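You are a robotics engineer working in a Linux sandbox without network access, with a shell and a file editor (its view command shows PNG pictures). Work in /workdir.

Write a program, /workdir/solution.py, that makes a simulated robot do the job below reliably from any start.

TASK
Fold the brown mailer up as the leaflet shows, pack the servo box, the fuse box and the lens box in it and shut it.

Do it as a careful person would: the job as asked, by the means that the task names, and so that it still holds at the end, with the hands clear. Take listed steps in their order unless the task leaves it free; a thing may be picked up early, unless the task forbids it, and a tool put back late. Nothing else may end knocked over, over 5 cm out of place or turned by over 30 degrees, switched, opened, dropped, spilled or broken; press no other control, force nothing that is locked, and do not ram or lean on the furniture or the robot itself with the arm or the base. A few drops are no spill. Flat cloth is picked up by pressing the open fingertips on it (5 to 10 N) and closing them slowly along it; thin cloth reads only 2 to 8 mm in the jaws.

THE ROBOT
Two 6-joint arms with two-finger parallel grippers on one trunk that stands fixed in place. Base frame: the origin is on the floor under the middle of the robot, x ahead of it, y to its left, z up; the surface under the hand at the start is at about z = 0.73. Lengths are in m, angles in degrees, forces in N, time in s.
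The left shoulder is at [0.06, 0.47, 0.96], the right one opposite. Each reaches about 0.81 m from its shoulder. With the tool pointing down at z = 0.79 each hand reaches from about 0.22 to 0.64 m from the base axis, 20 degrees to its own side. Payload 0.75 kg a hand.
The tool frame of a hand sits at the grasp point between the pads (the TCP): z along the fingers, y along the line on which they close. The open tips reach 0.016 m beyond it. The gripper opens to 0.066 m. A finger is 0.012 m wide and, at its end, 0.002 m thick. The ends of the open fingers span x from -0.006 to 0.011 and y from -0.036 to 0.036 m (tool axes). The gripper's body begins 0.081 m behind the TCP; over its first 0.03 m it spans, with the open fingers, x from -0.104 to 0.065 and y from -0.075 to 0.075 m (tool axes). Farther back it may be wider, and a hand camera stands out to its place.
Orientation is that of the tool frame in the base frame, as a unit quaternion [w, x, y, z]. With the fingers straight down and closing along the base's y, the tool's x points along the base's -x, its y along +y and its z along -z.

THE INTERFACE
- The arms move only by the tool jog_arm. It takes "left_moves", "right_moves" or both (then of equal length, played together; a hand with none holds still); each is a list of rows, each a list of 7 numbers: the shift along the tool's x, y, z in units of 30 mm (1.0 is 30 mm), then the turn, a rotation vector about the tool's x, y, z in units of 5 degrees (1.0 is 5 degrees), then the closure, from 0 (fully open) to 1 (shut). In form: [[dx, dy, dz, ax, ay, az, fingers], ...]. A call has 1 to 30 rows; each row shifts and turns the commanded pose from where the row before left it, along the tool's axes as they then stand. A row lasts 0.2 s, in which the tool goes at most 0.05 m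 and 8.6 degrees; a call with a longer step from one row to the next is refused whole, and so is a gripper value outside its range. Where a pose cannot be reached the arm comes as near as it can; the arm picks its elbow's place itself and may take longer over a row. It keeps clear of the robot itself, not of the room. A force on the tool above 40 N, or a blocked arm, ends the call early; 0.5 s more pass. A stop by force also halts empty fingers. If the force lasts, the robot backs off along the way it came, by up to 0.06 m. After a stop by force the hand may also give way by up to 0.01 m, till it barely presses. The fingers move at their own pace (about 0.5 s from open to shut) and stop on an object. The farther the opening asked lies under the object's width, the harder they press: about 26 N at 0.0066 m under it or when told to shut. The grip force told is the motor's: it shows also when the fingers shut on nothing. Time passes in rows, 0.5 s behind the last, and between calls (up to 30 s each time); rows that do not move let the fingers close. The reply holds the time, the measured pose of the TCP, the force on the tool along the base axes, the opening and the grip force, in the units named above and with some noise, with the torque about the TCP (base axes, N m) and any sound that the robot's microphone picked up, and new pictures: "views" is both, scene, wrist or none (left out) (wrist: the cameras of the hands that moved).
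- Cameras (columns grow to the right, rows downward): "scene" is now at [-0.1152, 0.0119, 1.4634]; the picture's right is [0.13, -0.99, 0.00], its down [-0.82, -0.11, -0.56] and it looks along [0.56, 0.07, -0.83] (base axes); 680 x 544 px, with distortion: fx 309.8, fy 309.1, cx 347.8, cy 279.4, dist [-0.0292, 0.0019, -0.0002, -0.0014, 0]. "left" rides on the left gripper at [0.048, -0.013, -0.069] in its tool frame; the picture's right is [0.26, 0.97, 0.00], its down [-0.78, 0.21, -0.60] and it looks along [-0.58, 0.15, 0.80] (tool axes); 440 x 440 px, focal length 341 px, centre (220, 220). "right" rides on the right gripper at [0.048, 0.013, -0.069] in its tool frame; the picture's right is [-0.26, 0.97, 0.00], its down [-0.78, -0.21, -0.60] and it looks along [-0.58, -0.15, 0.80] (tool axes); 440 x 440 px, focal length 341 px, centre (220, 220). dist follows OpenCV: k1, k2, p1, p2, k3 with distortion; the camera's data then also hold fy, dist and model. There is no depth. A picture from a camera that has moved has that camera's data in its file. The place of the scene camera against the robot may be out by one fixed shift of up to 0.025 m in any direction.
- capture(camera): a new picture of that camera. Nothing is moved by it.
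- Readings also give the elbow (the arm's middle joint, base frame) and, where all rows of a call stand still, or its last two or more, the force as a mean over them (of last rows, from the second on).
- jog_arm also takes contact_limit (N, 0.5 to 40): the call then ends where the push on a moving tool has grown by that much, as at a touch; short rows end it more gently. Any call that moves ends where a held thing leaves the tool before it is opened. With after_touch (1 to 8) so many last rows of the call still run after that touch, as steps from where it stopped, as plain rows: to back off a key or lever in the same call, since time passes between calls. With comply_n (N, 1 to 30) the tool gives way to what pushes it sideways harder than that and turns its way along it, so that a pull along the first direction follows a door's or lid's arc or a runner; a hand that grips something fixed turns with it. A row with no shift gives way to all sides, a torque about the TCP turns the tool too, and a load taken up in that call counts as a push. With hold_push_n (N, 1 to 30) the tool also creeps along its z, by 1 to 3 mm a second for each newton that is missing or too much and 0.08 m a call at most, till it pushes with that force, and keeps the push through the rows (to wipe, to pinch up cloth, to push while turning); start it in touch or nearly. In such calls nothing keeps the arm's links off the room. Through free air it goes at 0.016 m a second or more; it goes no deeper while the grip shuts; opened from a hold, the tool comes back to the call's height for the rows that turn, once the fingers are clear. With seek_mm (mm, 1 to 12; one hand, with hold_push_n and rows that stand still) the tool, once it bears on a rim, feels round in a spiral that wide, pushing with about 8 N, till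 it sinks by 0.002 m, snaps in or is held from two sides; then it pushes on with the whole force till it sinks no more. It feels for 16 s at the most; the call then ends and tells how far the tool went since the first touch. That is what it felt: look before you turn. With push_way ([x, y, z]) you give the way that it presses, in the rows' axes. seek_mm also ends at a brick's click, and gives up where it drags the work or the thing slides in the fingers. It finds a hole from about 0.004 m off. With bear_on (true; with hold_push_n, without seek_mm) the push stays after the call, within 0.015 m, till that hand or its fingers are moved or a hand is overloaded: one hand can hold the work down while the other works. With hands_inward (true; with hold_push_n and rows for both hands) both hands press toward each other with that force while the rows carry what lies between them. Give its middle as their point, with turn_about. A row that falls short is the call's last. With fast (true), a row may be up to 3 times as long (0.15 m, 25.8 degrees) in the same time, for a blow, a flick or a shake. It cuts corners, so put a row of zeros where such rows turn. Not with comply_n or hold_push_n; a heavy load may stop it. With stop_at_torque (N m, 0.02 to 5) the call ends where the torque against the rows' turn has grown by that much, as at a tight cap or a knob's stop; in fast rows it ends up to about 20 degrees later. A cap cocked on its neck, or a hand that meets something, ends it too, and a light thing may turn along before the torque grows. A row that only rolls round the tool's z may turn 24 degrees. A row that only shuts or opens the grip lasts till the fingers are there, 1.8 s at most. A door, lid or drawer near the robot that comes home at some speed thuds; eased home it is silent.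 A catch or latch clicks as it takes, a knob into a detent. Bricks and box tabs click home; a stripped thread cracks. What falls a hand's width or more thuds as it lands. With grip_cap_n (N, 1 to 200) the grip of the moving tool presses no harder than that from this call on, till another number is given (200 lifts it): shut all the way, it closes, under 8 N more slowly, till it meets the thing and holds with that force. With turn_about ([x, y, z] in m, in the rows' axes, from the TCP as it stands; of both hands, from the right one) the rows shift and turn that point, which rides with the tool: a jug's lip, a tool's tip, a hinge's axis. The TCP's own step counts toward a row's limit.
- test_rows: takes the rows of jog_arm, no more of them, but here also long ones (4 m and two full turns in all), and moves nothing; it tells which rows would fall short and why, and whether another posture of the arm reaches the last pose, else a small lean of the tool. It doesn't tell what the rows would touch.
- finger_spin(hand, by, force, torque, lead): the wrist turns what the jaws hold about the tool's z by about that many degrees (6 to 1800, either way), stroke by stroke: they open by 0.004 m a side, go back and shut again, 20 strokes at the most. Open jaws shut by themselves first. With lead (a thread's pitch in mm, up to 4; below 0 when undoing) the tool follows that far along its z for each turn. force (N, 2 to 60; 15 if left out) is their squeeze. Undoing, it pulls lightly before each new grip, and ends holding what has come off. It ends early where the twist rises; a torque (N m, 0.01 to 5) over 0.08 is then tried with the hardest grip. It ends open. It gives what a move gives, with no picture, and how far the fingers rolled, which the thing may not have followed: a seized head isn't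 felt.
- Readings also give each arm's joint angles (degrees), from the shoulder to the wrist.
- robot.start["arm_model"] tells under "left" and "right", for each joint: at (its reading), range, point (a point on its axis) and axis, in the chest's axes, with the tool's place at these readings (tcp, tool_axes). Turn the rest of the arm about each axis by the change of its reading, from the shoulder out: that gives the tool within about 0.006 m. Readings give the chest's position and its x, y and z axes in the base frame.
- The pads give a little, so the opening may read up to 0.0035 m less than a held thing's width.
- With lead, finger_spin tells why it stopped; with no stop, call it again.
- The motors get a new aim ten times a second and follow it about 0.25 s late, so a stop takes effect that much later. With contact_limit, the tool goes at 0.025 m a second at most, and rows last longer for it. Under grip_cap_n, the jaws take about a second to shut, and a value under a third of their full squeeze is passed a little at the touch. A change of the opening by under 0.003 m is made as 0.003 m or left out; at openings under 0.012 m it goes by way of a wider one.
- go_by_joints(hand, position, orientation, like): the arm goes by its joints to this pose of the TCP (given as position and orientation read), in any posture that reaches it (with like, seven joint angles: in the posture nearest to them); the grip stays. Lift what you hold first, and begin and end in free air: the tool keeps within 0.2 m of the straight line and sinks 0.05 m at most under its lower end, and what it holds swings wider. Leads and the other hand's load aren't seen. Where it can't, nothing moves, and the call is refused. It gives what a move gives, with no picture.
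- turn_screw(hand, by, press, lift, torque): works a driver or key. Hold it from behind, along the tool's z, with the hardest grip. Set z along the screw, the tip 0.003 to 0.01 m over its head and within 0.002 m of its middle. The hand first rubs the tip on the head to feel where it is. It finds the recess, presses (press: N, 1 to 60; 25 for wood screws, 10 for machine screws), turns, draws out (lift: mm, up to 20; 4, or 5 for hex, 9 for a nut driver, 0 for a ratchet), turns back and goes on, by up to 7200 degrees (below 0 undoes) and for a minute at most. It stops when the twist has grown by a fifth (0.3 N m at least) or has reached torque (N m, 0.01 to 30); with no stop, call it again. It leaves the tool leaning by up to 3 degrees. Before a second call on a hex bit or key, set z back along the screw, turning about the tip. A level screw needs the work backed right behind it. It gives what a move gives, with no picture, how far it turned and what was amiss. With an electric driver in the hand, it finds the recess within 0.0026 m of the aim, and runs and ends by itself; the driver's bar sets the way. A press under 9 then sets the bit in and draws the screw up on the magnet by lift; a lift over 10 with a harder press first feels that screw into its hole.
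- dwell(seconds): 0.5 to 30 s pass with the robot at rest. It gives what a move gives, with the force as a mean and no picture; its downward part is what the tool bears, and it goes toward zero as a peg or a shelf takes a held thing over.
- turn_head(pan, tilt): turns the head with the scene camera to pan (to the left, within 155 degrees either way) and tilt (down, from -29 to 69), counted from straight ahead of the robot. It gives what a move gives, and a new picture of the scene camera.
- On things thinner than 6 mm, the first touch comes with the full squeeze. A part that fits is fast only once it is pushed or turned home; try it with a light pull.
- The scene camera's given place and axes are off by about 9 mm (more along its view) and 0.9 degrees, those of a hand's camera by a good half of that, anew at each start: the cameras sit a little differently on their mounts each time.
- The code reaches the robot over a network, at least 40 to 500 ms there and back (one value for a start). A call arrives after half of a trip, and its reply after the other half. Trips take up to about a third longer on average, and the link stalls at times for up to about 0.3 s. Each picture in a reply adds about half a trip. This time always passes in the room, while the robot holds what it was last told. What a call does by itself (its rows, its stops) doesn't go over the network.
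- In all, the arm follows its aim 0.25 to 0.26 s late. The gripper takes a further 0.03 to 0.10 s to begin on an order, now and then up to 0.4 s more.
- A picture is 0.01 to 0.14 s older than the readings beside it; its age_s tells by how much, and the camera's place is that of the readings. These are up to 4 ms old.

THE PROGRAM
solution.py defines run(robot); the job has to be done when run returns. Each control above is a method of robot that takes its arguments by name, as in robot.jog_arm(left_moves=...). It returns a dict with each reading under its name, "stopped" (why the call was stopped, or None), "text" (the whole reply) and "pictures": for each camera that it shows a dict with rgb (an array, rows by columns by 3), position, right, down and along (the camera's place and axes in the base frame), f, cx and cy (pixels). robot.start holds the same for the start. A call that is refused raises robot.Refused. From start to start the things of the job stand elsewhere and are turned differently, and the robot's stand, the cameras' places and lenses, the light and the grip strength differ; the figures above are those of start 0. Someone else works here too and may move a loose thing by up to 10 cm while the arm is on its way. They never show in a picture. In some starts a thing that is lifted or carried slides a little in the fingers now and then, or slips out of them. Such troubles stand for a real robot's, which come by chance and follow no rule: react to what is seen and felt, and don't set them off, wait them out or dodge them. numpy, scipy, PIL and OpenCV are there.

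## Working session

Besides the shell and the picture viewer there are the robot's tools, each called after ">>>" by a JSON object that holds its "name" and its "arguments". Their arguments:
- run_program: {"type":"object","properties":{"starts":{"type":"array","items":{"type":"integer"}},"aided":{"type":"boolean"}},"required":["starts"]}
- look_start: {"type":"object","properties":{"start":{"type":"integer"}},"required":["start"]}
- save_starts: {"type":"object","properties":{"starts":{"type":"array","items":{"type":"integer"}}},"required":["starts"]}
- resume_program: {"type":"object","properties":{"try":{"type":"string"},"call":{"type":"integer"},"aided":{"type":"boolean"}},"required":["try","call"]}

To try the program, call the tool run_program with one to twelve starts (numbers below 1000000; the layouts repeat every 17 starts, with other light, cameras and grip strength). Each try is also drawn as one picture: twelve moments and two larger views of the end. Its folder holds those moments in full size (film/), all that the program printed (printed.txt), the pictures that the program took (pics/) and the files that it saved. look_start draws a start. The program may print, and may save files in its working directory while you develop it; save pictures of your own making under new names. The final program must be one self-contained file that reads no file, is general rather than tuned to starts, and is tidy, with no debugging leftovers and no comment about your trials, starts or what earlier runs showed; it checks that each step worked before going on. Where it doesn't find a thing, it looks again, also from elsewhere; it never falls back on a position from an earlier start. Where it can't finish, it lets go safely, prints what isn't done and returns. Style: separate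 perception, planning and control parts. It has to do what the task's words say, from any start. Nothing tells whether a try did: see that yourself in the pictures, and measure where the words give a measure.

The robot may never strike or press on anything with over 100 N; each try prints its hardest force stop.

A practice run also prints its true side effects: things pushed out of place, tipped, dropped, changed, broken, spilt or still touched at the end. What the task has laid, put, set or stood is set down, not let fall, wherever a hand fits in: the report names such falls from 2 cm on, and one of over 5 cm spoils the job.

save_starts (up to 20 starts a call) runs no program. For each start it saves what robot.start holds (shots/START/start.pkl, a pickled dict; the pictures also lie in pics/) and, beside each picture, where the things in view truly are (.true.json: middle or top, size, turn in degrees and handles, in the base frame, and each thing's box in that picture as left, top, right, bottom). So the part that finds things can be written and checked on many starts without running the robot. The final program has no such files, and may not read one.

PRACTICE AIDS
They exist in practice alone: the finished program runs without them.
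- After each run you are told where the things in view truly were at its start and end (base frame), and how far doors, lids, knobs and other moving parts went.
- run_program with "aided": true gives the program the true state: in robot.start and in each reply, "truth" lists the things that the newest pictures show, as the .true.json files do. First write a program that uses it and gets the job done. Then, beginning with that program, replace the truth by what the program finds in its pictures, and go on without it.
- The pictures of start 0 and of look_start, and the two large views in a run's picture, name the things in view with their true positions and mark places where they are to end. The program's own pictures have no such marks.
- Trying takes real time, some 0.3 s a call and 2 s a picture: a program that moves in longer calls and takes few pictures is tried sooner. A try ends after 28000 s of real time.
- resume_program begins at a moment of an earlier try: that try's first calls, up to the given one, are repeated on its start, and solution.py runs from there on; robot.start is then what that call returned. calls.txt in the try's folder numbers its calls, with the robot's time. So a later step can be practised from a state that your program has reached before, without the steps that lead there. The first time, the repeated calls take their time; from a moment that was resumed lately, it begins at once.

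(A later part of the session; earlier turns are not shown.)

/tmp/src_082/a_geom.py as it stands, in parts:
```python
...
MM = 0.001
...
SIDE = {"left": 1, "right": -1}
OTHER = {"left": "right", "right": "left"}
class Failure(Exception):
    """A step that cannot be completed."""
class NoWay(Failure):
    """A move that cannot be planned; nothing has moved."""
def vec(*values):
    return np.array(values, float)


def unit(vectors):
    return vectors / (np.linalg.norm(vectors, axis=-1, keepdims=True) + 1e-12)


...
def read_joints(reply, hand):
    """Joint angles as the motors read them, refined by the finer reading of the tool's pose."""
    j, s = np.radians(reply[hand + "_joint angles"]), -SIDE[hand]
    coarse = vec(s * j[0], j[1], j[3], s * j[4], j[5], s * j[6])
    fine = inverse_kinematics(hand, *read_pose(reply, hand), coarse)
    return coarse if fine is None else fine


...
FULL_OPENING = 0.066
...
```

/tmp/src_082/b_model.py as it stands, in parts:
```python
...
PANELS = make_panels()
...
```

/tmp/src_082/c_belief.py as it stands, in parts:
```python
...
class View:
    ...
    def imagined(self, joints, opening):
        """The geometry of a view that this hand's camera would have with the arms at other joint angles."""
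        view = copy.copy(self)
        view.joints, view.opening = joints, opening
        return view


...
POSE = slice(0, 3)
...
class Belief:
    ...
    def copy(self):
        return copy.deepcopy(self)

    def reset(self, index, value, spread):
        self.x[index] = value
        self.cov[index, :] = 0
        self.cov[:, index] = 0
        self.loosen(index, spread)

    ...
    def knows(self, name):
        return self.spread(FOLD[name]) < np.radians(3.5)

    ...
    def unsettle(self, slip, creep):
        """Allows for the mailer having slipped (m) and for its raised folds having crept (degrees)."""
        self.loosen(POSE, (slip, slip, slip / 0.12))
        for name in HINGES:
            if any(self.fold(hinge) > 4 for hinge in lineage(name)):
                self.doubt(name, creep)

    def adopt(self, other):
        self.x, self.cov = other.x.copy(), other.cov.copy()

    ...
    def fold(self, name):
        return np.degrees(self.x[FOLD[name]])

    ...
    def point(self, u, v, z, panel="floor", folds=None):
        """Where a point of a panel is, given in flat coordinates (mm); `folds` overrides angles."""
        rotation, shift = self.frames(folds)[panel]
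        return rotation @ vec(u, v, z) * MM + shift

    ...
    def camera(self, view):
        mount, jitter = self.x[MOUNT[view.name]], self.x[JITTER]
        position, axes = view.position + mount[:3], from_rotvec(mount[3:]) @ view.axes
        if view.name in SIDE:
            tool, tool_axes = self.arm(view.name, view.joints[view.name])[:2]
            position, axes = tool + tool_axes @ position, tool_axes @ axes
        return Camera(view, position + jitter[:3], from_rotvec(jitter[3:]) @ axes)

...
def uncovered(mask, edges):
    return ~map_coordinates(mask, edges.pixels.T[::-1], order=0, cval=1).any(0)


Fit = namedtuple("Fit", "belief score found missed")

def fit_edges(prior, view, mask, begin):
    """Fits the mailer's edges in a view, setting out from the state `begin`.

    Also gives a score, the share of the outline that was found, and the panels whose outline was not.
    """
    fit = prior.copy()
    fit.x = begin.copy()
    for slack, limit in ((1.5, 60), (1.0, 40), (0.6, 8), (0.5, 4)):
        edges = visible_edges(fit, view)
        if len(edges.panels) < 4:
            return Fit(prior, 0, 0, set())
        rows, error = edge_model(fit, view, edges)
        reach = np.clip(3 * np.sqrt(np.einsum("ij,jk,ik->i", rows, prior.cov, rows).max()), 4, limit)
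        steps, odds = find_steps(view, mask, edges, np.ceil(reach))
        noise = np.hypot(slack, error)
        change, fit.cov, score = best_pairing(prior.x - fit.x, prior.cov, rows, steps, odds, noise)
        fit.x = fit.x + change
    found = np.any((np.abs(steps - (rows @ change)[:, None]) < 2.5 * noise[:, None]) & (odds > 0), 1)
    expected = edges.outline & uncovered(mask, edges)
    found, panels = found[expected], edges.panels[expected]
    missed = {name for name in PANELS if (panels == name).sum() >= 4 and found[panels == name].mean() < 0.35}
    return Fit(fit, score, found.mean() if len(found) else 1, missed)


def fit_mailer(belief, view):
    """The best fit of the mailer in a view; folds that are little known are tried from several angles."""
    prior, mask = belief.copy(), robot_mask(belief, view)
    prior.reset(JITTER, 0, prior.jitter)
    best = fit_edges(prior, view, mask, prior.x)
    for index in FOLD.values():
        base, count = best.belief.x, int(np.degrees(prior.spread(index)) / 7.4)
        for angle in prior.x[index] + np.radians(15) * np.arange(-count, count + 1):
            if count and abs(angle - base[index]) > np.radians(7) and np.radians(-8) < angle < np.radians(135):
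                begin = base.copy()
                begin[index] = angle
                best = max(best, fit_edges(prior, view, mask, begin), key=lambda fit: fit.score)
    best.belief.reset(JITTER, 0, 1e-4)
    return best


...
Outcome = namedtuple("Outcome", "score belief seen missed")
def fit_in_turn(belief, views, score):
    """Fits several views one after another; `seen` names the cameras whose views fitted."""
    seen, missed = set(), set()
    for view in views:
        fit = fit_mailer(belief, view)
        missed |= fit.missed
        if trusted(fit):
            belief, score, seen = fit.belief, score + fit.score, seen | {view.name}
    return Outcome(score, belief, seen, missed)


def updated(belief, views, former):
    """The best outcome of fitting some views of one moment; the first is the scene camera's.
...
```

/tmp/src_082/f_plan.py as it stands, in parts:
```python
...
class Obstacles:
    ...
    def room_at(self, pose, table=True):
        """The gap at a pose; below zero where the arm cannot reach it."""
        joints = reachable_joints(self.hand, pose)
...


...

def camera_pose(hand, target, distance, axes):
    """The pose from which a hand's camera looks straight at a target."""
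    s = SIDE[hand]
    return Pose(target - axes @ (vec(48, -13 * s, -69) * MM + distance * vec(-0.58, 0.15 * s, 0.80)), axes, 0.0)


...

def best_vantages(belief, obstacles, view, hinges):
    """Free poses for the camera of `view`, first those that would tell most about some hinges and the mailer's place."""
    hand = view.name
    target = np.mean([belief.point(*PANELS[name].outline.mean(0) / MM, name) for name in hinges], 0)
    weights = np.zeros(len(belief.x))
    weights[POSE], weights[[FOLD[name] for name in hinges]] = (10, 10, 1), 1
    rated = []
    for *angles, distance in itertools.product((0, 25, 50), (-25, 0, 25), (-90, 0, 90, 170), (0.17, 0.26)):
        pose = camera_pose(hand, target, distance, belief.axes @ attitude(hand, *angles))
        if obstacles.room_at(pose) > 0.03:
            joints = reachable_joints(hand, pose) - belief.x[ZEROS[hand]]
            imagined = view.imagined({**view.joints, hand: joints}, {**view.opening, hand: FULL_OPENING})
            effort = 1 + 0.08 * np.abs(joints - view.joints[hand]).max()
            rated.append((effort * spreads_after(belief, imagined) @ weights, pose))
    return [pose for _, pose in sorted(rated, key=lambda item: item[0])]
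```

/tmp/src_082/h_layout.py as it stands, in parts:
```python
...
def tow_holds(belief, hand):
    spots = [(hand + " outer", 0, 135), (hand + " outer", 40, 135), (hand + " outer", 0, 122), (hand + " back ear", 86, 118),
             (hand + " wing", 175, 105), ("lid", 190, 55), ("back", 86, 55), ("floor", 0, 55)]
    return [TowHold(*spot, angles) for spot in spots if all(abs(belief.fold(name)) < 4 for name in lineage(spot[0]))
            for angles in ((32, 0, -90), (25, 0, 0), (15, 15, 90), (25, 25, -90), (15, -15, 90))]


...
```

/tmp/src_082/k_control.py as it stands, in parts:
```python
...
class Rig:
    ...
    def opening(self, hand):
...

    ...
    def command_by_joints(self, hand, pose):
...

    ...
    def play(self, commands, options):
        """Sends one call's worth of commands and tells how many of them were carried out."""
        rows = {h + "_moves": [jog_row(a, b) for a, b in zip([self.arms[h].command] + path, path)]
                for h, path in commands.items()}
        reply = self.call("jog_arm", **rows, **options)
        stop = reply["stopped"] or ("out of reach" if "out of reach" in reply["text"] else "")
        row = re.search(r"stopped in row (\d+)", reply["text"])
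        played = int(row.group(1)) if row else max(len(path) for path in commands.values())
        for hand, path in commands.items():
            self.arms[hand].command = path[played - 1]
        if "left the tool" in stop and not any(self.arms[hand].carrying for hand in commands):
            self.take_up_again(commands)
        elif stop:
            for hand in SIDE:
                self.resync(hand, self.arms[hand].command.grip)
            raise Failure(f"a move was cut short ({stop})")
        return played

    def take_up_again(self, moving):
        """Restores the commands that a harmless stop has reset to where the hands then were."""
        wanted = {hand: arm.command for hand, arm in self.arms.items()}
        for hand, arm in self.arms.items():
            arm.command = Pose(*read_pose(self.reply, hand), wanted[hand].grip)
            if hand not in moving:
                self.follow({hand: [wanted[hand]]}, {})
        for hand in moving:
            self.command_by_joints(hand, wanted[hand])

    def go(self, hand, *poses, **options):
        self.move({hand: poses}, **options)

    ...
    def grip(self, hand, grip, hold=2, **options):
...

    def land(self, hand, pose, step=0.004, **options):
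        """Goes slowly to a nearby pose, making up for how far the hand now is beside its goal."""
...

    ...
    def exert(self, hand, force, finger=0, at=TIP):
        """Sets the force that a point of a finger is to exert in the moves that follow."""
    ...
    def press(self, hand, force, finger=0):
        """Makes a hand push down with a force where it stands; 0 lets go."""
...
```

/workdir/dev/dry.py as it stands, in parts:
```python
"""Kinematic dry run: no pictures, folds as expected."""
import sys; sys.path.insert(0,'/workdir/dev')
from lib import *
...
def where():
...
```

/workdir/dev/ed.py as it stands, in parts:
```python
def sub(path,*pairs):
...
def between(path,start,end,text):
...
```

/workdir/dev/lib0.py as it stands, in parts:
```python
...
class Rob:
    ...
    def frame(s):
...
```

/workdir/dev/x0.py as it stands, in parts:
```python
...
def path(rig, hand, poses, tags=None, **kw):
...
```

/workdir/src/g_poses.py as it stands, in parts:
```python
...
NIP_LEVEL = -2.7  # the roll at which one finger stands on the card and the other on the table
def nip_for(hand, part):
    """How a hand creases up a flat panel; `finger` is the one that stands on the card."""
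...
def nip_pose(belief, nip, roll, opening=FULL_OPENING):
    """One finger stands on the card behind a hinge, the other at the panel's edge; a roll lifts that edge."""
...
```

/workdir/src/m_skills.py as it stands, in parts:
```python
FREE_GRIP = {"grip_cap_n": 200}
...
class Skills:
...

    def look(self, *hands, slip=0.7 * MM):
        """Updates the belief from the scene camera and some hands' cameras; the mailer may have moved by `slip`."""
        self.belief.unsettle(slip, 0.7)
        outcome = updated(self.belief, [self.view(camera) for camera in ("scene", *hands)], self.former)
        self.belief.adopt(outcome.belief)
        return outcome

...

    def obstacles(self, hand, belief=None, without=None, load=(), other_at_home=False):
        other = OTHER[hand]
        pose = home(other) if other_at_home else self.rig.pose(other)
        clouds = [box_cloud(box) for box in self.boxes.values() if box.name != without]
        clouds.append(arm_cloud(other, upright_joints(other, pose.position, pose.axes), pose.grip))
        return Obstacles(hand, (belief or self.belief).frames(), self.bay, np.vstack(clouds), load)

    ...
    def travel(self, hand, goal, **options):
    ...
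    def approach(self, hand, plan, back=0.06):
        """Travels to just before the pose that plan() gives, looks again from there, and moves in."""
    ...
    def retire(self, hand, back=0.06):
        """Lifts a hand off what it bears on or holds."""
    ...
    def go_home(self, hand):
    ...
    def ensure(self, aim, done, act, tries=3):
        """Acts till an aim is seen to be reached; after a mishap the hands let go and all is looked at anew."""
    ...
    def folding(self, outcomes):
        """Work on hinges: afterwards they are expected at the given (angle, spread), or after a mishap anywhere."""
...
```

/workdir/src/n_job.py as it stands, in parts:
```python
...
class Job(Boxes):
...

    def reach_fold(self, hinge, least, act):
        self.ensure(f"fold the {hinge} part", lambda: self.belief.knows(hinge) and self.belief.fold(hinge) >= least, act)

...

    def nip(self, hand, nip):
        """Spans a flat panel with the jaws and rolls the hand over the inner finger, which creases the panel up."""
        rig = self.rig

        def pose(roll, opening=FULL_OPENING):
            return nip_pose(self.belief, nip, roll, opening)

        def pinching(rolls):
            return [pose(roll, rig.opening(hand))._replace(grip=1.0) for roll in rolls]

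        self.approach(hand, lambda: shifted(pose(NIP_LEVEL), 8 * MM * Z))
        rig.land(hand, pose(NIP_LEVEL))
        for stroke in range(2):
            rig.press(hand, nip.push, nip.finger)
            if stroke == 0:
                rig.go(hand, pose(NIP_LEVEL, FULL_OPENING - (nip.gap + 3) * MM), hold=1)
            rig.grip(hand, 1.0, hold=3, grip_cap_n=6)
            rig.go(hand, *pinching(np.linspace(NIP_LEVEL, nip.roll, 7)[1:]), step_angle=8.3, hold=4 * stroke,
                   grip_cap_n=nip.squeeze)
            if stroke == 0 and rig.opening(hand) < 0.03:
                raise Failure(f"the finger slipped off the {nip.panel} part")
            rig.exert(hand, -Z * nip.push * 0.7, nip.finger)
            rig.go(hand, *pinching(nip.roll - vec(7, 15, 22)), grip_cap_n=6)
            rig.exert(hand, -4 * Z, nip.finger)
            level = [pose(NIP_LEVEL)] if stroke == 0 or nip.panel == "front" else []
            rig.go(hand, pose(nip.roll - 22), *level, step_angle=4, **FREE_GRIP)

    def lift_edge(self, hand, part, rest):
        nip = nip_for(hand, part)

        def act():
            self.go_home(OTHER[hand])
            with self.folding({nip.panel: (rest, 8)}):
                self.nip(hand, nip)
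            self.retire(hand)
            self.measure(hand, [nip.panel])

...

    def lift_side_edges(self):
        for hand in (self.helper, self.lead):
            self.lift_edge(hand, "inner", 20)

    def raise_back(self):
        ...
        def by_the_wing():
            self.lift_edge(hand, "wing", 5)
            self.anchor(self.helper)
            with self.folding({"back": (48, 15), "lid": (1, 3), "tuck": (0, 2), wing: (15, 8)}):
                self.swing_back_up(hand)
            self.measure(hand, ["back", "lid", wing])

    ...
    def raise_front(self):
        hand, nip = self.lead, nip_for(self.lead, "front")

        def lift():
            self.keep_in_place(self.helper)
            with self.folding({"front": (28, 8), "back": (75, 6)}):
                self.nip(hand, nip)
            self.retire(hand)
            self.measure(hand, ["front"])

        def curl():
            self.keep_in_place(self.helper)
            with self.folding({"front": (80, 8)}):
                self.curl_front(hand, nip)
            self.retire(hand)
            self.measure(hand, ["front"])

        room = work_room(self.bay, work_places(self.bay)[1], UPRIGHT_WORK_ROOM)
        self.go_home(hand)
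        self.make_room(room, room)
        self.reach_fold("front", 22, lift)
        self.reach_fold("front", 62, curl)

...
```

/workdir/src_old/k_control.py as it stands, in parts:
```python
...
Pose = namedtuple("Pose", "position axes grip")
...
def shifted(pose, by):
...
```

```bash
cd /workdir; cp -r src /tmp/src_083; cat > /tmp/e.py <<'E'
import sys; sys.path.insert(0,'/workdir/dev')
from ed import *
sub('h_layout.py','''(hand + " outer", 40, 135), (hand + " outer", 0, 122), (hand + " back ear", 86, 118),
             (hand + " wing", 175, 105),''','''(hand + " outer", 40, 135), (hand + " outer", 20, 132), (hand + " outer", 0, 122),
             (hand + " back ear", 86, 118), (hand + " wing", 175, 105),''',
 '(25, 25, -90), (15, -15, 90))]','(25, 25, -90), (15, -15, 90), (20, 10, 0))]')
between('k_control.py','    def take_up_again','    def go(self','''    def take_up_again(self):
        """Restores the commands that a harmless stop has reset to where the hands then were."""
        for hand, arm in self.arms.items():
            self.command_by_joints(hand, arm.command)

''')
sub('k_control.py','self.take_up_again(commands)','self.take_up_again()')
between('m_skills.py','    def look(self','    def obstacles(self','''    def look(self, *hands, slip=0.7 * MM, earlier=()):
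        """Updates the belief from the scene camera and some hands' cameras; the mailer may have moved by `slip`."""
        self.belief.unsettle(slip, 0.7)
        outcome = updated(self.belief, [*map(self.view, ("scene", *hands)), *earlier], self.former)
        self.belief.adopt(outcome.belief)
        return outcome

    def visit_vantage(self, hand, hinges, prior, earlier):
        """Takes a hand's camera to where it sees some hinges best, from another side than in the `earlier` views."""
        joints = {h: read_joints(self.rig.reply, h) for h in SIDE}
        view = self.last_views[hand].imagined(joints, {h: self.rig.opening(h) for h in SIDE})
        doubtful = self.belief.copy()
        doubtful.cov = prior.cov
        for pose in best_vantages(doubtful, self.obstacles(hand), view, hinges, earlier)[:6]:
            with contextlib.suppress(NoWay):
                return self.travel(hand, pose, hold=2)
        raise NoWay(f"no free view of the {hinges[0]} part")

    def measure(self, hand, hinges, least=2):
        """Looks at some hinges from at least so many sides, till their angles are known."""
        prior, views = self.belief.copy(), []
        while len(views) < 4:
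            self.visit_vantage(hand, hinges, prior, views)
            self.belief.adopt(prior)
            missed = self.look(hand, slip=3 * MM, earlier=views).missed
            views.append(self.last_views[hand])
            if all(self.belief.knows(name) and len(views) >= least + (name in missed) for name in hinges):
                self.former = {}
                return
        raise Failure(f"the {hinges[0]} part is not to be seen")

''')
between('f_plan.py','def best_vantages','    weights = np.zeros','''def best_vantages(belief, obstacles, view, hinges, earlier):
    """Free poses for the camera of `view`, first those that would tell most about some hinges and the mailer's place.

    They see the hinges from other sides than the `earlier` views did.
    """
    hand = view.name
    target = np.mean([belief.point(*PANELS[name].outline.mean(0) / MM, name) for name in hinges], 0)
    sights = [unit(target - belief.camera(other).position) for other in earlier]
''')
sub('f_plan.py','''        if obstacles.room_at(pose) > 0.03:
            joints''','''        if all(sight @ pose.axes @ line_of_sight(hand) < 0.85 for sight in sights) and obstacles.room_at(pose) > 0.03:
            joints''',
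'''def camera_pose(hand, target, distance, axes):
    """The pose from which a hand's camera looks straight at a target."""
    s = SIDE[hand]
    return Pose(target - axes @ (vec(48, -13 * s, -69) * MM + distance * vec(-0.58, 0.15 * s, 0.80)), axes, 0.0)''',
'''def line_of_sight(hand):
    """Where a hand's camera looks, in the tool's frame."""
    return vec(-0.58, 0.15 * SIDE[hand], 0.80)


def camera_pose(hand, target, distance, axes):
    """The pose from which a hand's camera looks straight at a target."""
    return Pose(target - axes @ (vec(48, -13 * SIDE[hand], -69) * MM + distance * line_of_sight(hand)), axes, 0.0)''')
sub('c_belief.py','Fit = namedtuple("Fit", "belief score found missed")','Fit = namedtuple("Fit", "belief score merit found missed")',
'''    Also gives a score, the share of the outline that was found, and the panels whose outline was not.''',
'''    Also gives a score for the edges found, a merit that counts those not found against it, the share of the outline
    that was found, and the panels whose outline was not.''',
'return Fit(prior, 0, 0, set())','return Fit(prior, 0, 0, 0, set())',
'''    expected = edges.outline & uncovered(mask, edges)
''','''    merit = score - np.where(edges.outline, 1.5, 0.4) @ (uncovered(mask, edges) & ~found)
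    expected = edges.outline & uncovered(mask, edges)
''','return Fit(fit, score, found','return Fit(fit, score, merit, found','key=lambda fit: fit.score)','key=lambda fit: fit.merit)',
'score + fit.score, seen','score + max(fit.merit, 0), seen')
between('n_job.py','    def nip(self','    def lift_side_edges','''    def nip(self, hand, nip):
        """Spans a low panel with the jaws and rolls the hand over the inner finger, which creases the panel up."""
        rig = self.rig

        def pose(roll, opening=FULL_OPENING):
            return nip_pose(self.belief, nip, roll, opening)

        def pinching(rolls):
            return [pose(roll, rig.opening(hand))._replace(grip=1.0) for roll in rolls]

        self.approach(hand, lambda: shifted(pose(NIP_LEVEL), 8 * MM * Z), back=0.04)
        with self.folding({nip.panel: (self.belief.fold(nip.panel) + 13, 9)}):
            rig.land(hand, pose(NIP_LEVEL))
            rig.press(hand, nip.push, nip.finger)
            rig.go(hand, pose(NIP_LEVEL, FULL_OPENING - (nip.gap + 3) * MM), hold=1)
            rig.grip(hand, 1.0, hold=3, grip_cap_n=6)
            span = rig.opening(hand)
            rig.go(hand, *pinching(np.linspace(NIP_LEVEL, nip.roll, 7)[1:]), step_angle=8.3, hold=2, grip_cap_n=nip.squeeze)
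            if rig.opening(hand) > 0.85 * span:
                rig.exert(hand, -Z * nip.push * 0.7, nip.finger)
                rig.go(hand, *pinching(nip.roll - vec(7, 15, 22)), grip_cap_n=6)
            rig.exert(hand, 0)
            rig.go(hand, shifted(pose(nip.roll - 22), 3 * MM * Z), shifted(pose(8), 0.015 * Z), step_angle=5, **FREE_GRIP)
        self.measure(hand, [nip.panel], least=1)

    def lift_edge(self, hand, part, least):
        def act():
            self.go_home(OTHER[hand])
            self.nip(hand, nip_for(hand, part))

        self.reach_fold(nip_for(hand, part).panel, least, act, tries=5)

''')
sub('n_job.py','self.lift_edge(hand, "inner", 20)','self.lift_edge(hand, "inner", 17)','self.lift_edge(hand, "wing", 5)','self.lift_edge(hand, "wing", 13)',
'''    def reach_fold(self, hinge, least, act):
        self.ensure(f"fold the {hinge} part", lambda: self.belief.knows(hinge) and self.belief.fold(hinge) >= least, act)''',
'''    def reach_fold(self, hinge, least, act, tries=3):
        self.ensure(f"fold the {hinge} part", lambda: self.belief.knows(hinge) and self.belief.fold(hinge) >= least, act, tries)''',
'''            with self.folding({"front": (28, 8), "back": (75, 6)}):
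                self.nip(hand, nip)
            self.retire(hand)
            self.measure(hand, ["front"])
''','''            self.nip(hand, nip)
''','self.reach_fold("front", 22, lift)','self.reach_fold("front", 22, lift, tries=6)')
E
python3 /tmp/e.py; grep -n "folding" src/m_skills.py; cat dev/dry.py | head -50
```

```text
120:    def folding(self, outcomes):
"""Kinematic dry run: no pictures, folds as expected."""
import sys; sys.path.insert(0,'/workdir/dev')
from lib import *
import lib
NS=Job.__init__.__globals__
BAYS={}; QUICK='-q' in sys.argv; sys.argv=[a for a in sys.argv if a!='-q']
class Refused(Exception): pass
class Fake:
    Refused=Refused
    def __init__(s,start):
        s.start=pickle.load(open(f'/workdir/shots/{start}/start.pkl','rb')); s.n=0; s.t=0
        s.cmd={h:Pose(*read_pose(s.start,h),0.0) for h in SIDE}; s.q={h:read_joints(s.start,h) for h in SIDE}; s.width={h:None for h in SIDE}
    def reply(s):
        s.n+=1; r=dict(stopped=None,text='')
        for h in SIDE:
            q=s.q[h]; tool,axes,piv,d=chain(h,q); sag=SAG_PER_METRE*(d*np.cross(tool-0.12*axes[:,2]-piv,-Z)).sum(1); q=q+sag
            p,a=chain(h,q)[:2]; x,y,z,w=Rotation.from_matrix(a).as_quat(); k=-SIDE[h]; j=np.degrees(q)
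            r.update({h+'_wrist_torque':np.zeros(3),h+'_position':p,h+'_orientation':(w,x,y,z),h+'_joint angles':[k*j[0],j[1],0,j[2],k*j[3],j[4],k*j[5]],h+'_gripper_width':0.055 if s.cmd[h].grip==1 and 'nip' in where() else FULL_OPENING*(1-s.cmd[h].grip),h+'_contact_force':np.zeros(3)})
        return r
    def jog_arm(s,**kw):
        for h in SIDE:
            for row in kw.get(h+'_moves',[]):
                c=s.cmd[h]; s.cmd[h]=Pose(c.position+c.axes@vec(*row[:3])*0.03,c.axes@from_rotvec(np.radians(vec(*row[3:6])*5)),row[6]); s.t+=0.2
                q=inverse_kinematics(h,*s.cmd[h][:2],s.q[h])
                if q is None: raise Failure('OUT OF REACH')
                if np.abs(q-s.q[h]).max()>np.radians(25) or np.any(np.abs(q)>np.radians([175,105,165,178,128,178])): print('   joints',h,where(),np.degrees(q).round(),np.degrees(np.abs(q-s.q[h]).max()).round())
                s.q[h]=q
        s.t+=0.7; return s.reply()
    def go_by_joints(s,hand,position,orientation,**kw):
        w,x,y,z=orientation; s.cmd[hand]=Pose(vec(*position),Rotation.from_quat([x,y,z,w]).as_matrix(),s.cmd[hand].grip); s.q[hand]=upright_joints(hand,*s.cmd[hand][:2]); return s.reply()
    def dwell(s,seconds): s.t+=seconds; return s.reply()
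def where():
    f=sys._getframe(); out=[]
    while f:
        if isinstance(f.f_locals.get('self'),Job) and f.f_code.co_name not in('ensure','reach_fold','<lambda>','act'): out.append(f.f_code.co_name)
        f=f.f_back
    return '/'.join(out[::-1][-3:])
class Dry(Job):
    def setup(s,start,bay,rng=None):
        T={t['name']:t for t in json.load(open(f'/workdir/shots/{start}/pics/000_scene.true.json'))['things']}
        m=T['brown mailer']; s.belief.reset(POSE,vec(*m['centre'][:2],np.radians(m['yaw']+90)),1e-3); s.bay=bay
        s.belief.reset(CALIBRATION,0,1e-4)
        s.true={n:Box(n,vec(*T[n+' box']['centre'][:2],TABLE),T[n+' box']['yaw']) for n in BOX_SIZE}
        for c in ('scene','left','right'): s.last_views[c]=View(c,s.rig.reply)
        for h in SIDE: s.rig.jump(h,home(h))
        s.log=[]
    def get_bearings(s): s.calibrate(CALIBRATION_VIEWS)
    def look(s,*h,slip=0):
        for k in FOLD.values(): s.belief.reset(k,s.belief.x[k],0.01 if s.belief.x[k] else 1e-4)
        s.belief.reset(POSE,s.belief.x[POSE],1e-3)
```

```bash
cd /workdir; sed -i 's/def look(s,\*h,slip=0):/def look(s,*h,slip=0,earlier=()):/' dev/dry.py; sed -n 50,75p dev/dry.py | cut -c1-200; export OMP_NUM_THREADS=1; time python3 dev/dry.py -q 10 4 2>&1 | tail -15 | cut -c1-200
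```

```text
        s.belief.reset(POSE,s.belief.x[POSE],1e-3)
    def find_box(s,name):
        if not s.inspect(name,s.true[name].place): raise Failure('cannot inspect '+name)
    def sight_box(s,hand,name,near): s.boxes[name]=s.true[name]; return True
    def check_boxes(s,names): [s.box(n) for n in names]
    def measure(s,hand,hinges,slip=0):
        if QUICK: s.look()
        else: super().measure(hand,hinges)
    def holds(s,h,w): return True
    def transfer(s,name,grasp,target,inside=False):
        print(f'   {"pack" if inside else "PARK"} {name} {tuple(grasp)} {s.boxes[name].place[:2].round(3)} -> {target.place[:2].round(3)} {target.yaw%180:.0f}')
        old=s.pick; 
        def pick(n,g):
            ok=old(n,g); s.true[name]=target; return ok
        s.pick=pick
        try: super().transfer(name,grasp,target,inside)
        finally: del s.pick
def main(start,upto=99):
    r=Fake(start); j=Dry(r); j.setup(start,Bay(*BAYS[start],[])); t=time.time(); print('start',start,np.round(j.bay[:3],3),j.lead)
    for name,step in j.steps()[:upto]:
        try: step()
        except Failure as f: print('  FAILED',name,f); break
    print(f'  calls {r.n} sim {r.t:.0f}s cpu {time.time()-t:.0f}s')
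if __name__=='__main__':
    BAYS.update(pickle.load(open('/workdir/dev/bays.pkl','rb')))
    upto=int(sys.argv[1])
    self.reach_fold(nip_for(hand, part).panel, least, act, tries=5)
    ~~~~~~~~~~~~~~~^^^^^^^^^^^^^^^^^^^^^^^^^^^^^^^^^^^^^^^^^^^^^^^^
  File "/workdir/src/n_job.py", line 30, in reach_fold
    self.ensure(f"fold the {hinge} part", lambda: self.belief.knows(hinge) and self.belief.fold(hinge) >= least, act, tries)
    ~~~~~~~~~~~^^^^^^^^^^^^^^^^^^^^^^^^^^^^^^^^^^^^^^^^^^^^^^^^^^^^^^^^^^^^^^^^^^^^^^^^^^^^^^^^^^^^^^^^^^^^^^^^^^^^^^^^^^^^^
  File "/workdir/src/m_skills.py", line 111, in ensure
    act()
    ~~~^^
  File "/workdir/src/n_job.py", line 106, in act
    self.nip(hand, nip_for(hand, part))
    ~~~~~~~~^^^^^^^^^^^^^^^^^^^^^^^^^^^
  File "/workdir/src/n_job.py", line 101, in nip
    self.measure(hand, [nip.panel], least=1)
    ~~~~~~~~~~~~^^^^^^^^^^^^^^^^^^^^^^^^^^^^
TypeError: Dry.measure() got an unexpected keyword argument 'least'
real	0m3.294s
user	0m3.165s
sys	0m0.061s
```

```bash
cd /workdir; sed -i 's/def measure(s,hand,hinges,slip=0):/def measure(s,hand,hinges,least=2):/; s/else: super().measure(hand,hinges)/else: super().measure(hand,hinges,least)/' dev/dry.py
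python3 - <<'E'
s=open('/workdir/dev/dry.py').read()
s=s.replace("""        s.belief.reset(POSE,s.belief.x[POSE],1e-3)
    def find_box""","""        s.belief.reset(POSE,s.belief.x[POSE],1e-3)
        for c in h: s.last_views[c]=s.last_views[c].imagined({k:read_joints(s.rig.reply,k) for k in SIDE},{k:s.rig.opening(k) for k in SIDE})
        return Outcome(0,s.belief,set(),set())
    def find_box""")
open('/workdir/dev/dry.py','w').write(s)
E
export OMP_NUM_THREADS=1; (time python3 dev/dry.py 10 4 2>&1 | tail -15 | cut -c1-200) & python3 dev/dry.py 10 7 2>&1 | tail -15 | cut -c1-200; wait
```

```text
start 4 [-0.278  0.352  0.655] left
   PARK servo ('right', 0, 0) [ 0.438 -0.231] -> [ 0.475 -0.234] 90
   pack servo ('right', 0, 18) [ 0.475 -0.234] -> [ 0.386 -0.032] 0
   pack fuse ('left', 3, 26) [0.296 0.344] -> [0.406 0.025] 90
   pack lens ('left', 1, 0) [0.403 0.298] -> [0.361 0.025] 90
  calls 528 sim 1372s cpu 40s
start 7 [-0.378  0.252  0.655] right
   PARK servo ('right', 0, 0) [ 0.503 -0.252] -> [ 0.525 -0.246] 90
   pack servo ('right', 0, 18) [ 0.525 -0.246] -> [ 0.386 -0.1  ] 0
   pack fuse ('left', 1, 26) [0.31  0.279] -> [ 0.406 -0.043] 90
   pack lens ('left', 1, 0) [0.314 0.212] -> [ 0.361 -0.043] 90
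  calls 529 sim 1398s cpu 44s
real	0m40.584s
user	0m40.264s
sys	0m0.032s
```

```bash
cd /workdir; python3 dev/mk.py 99 CHEAT=True RETRIES=5
```

```text
(no output)
```

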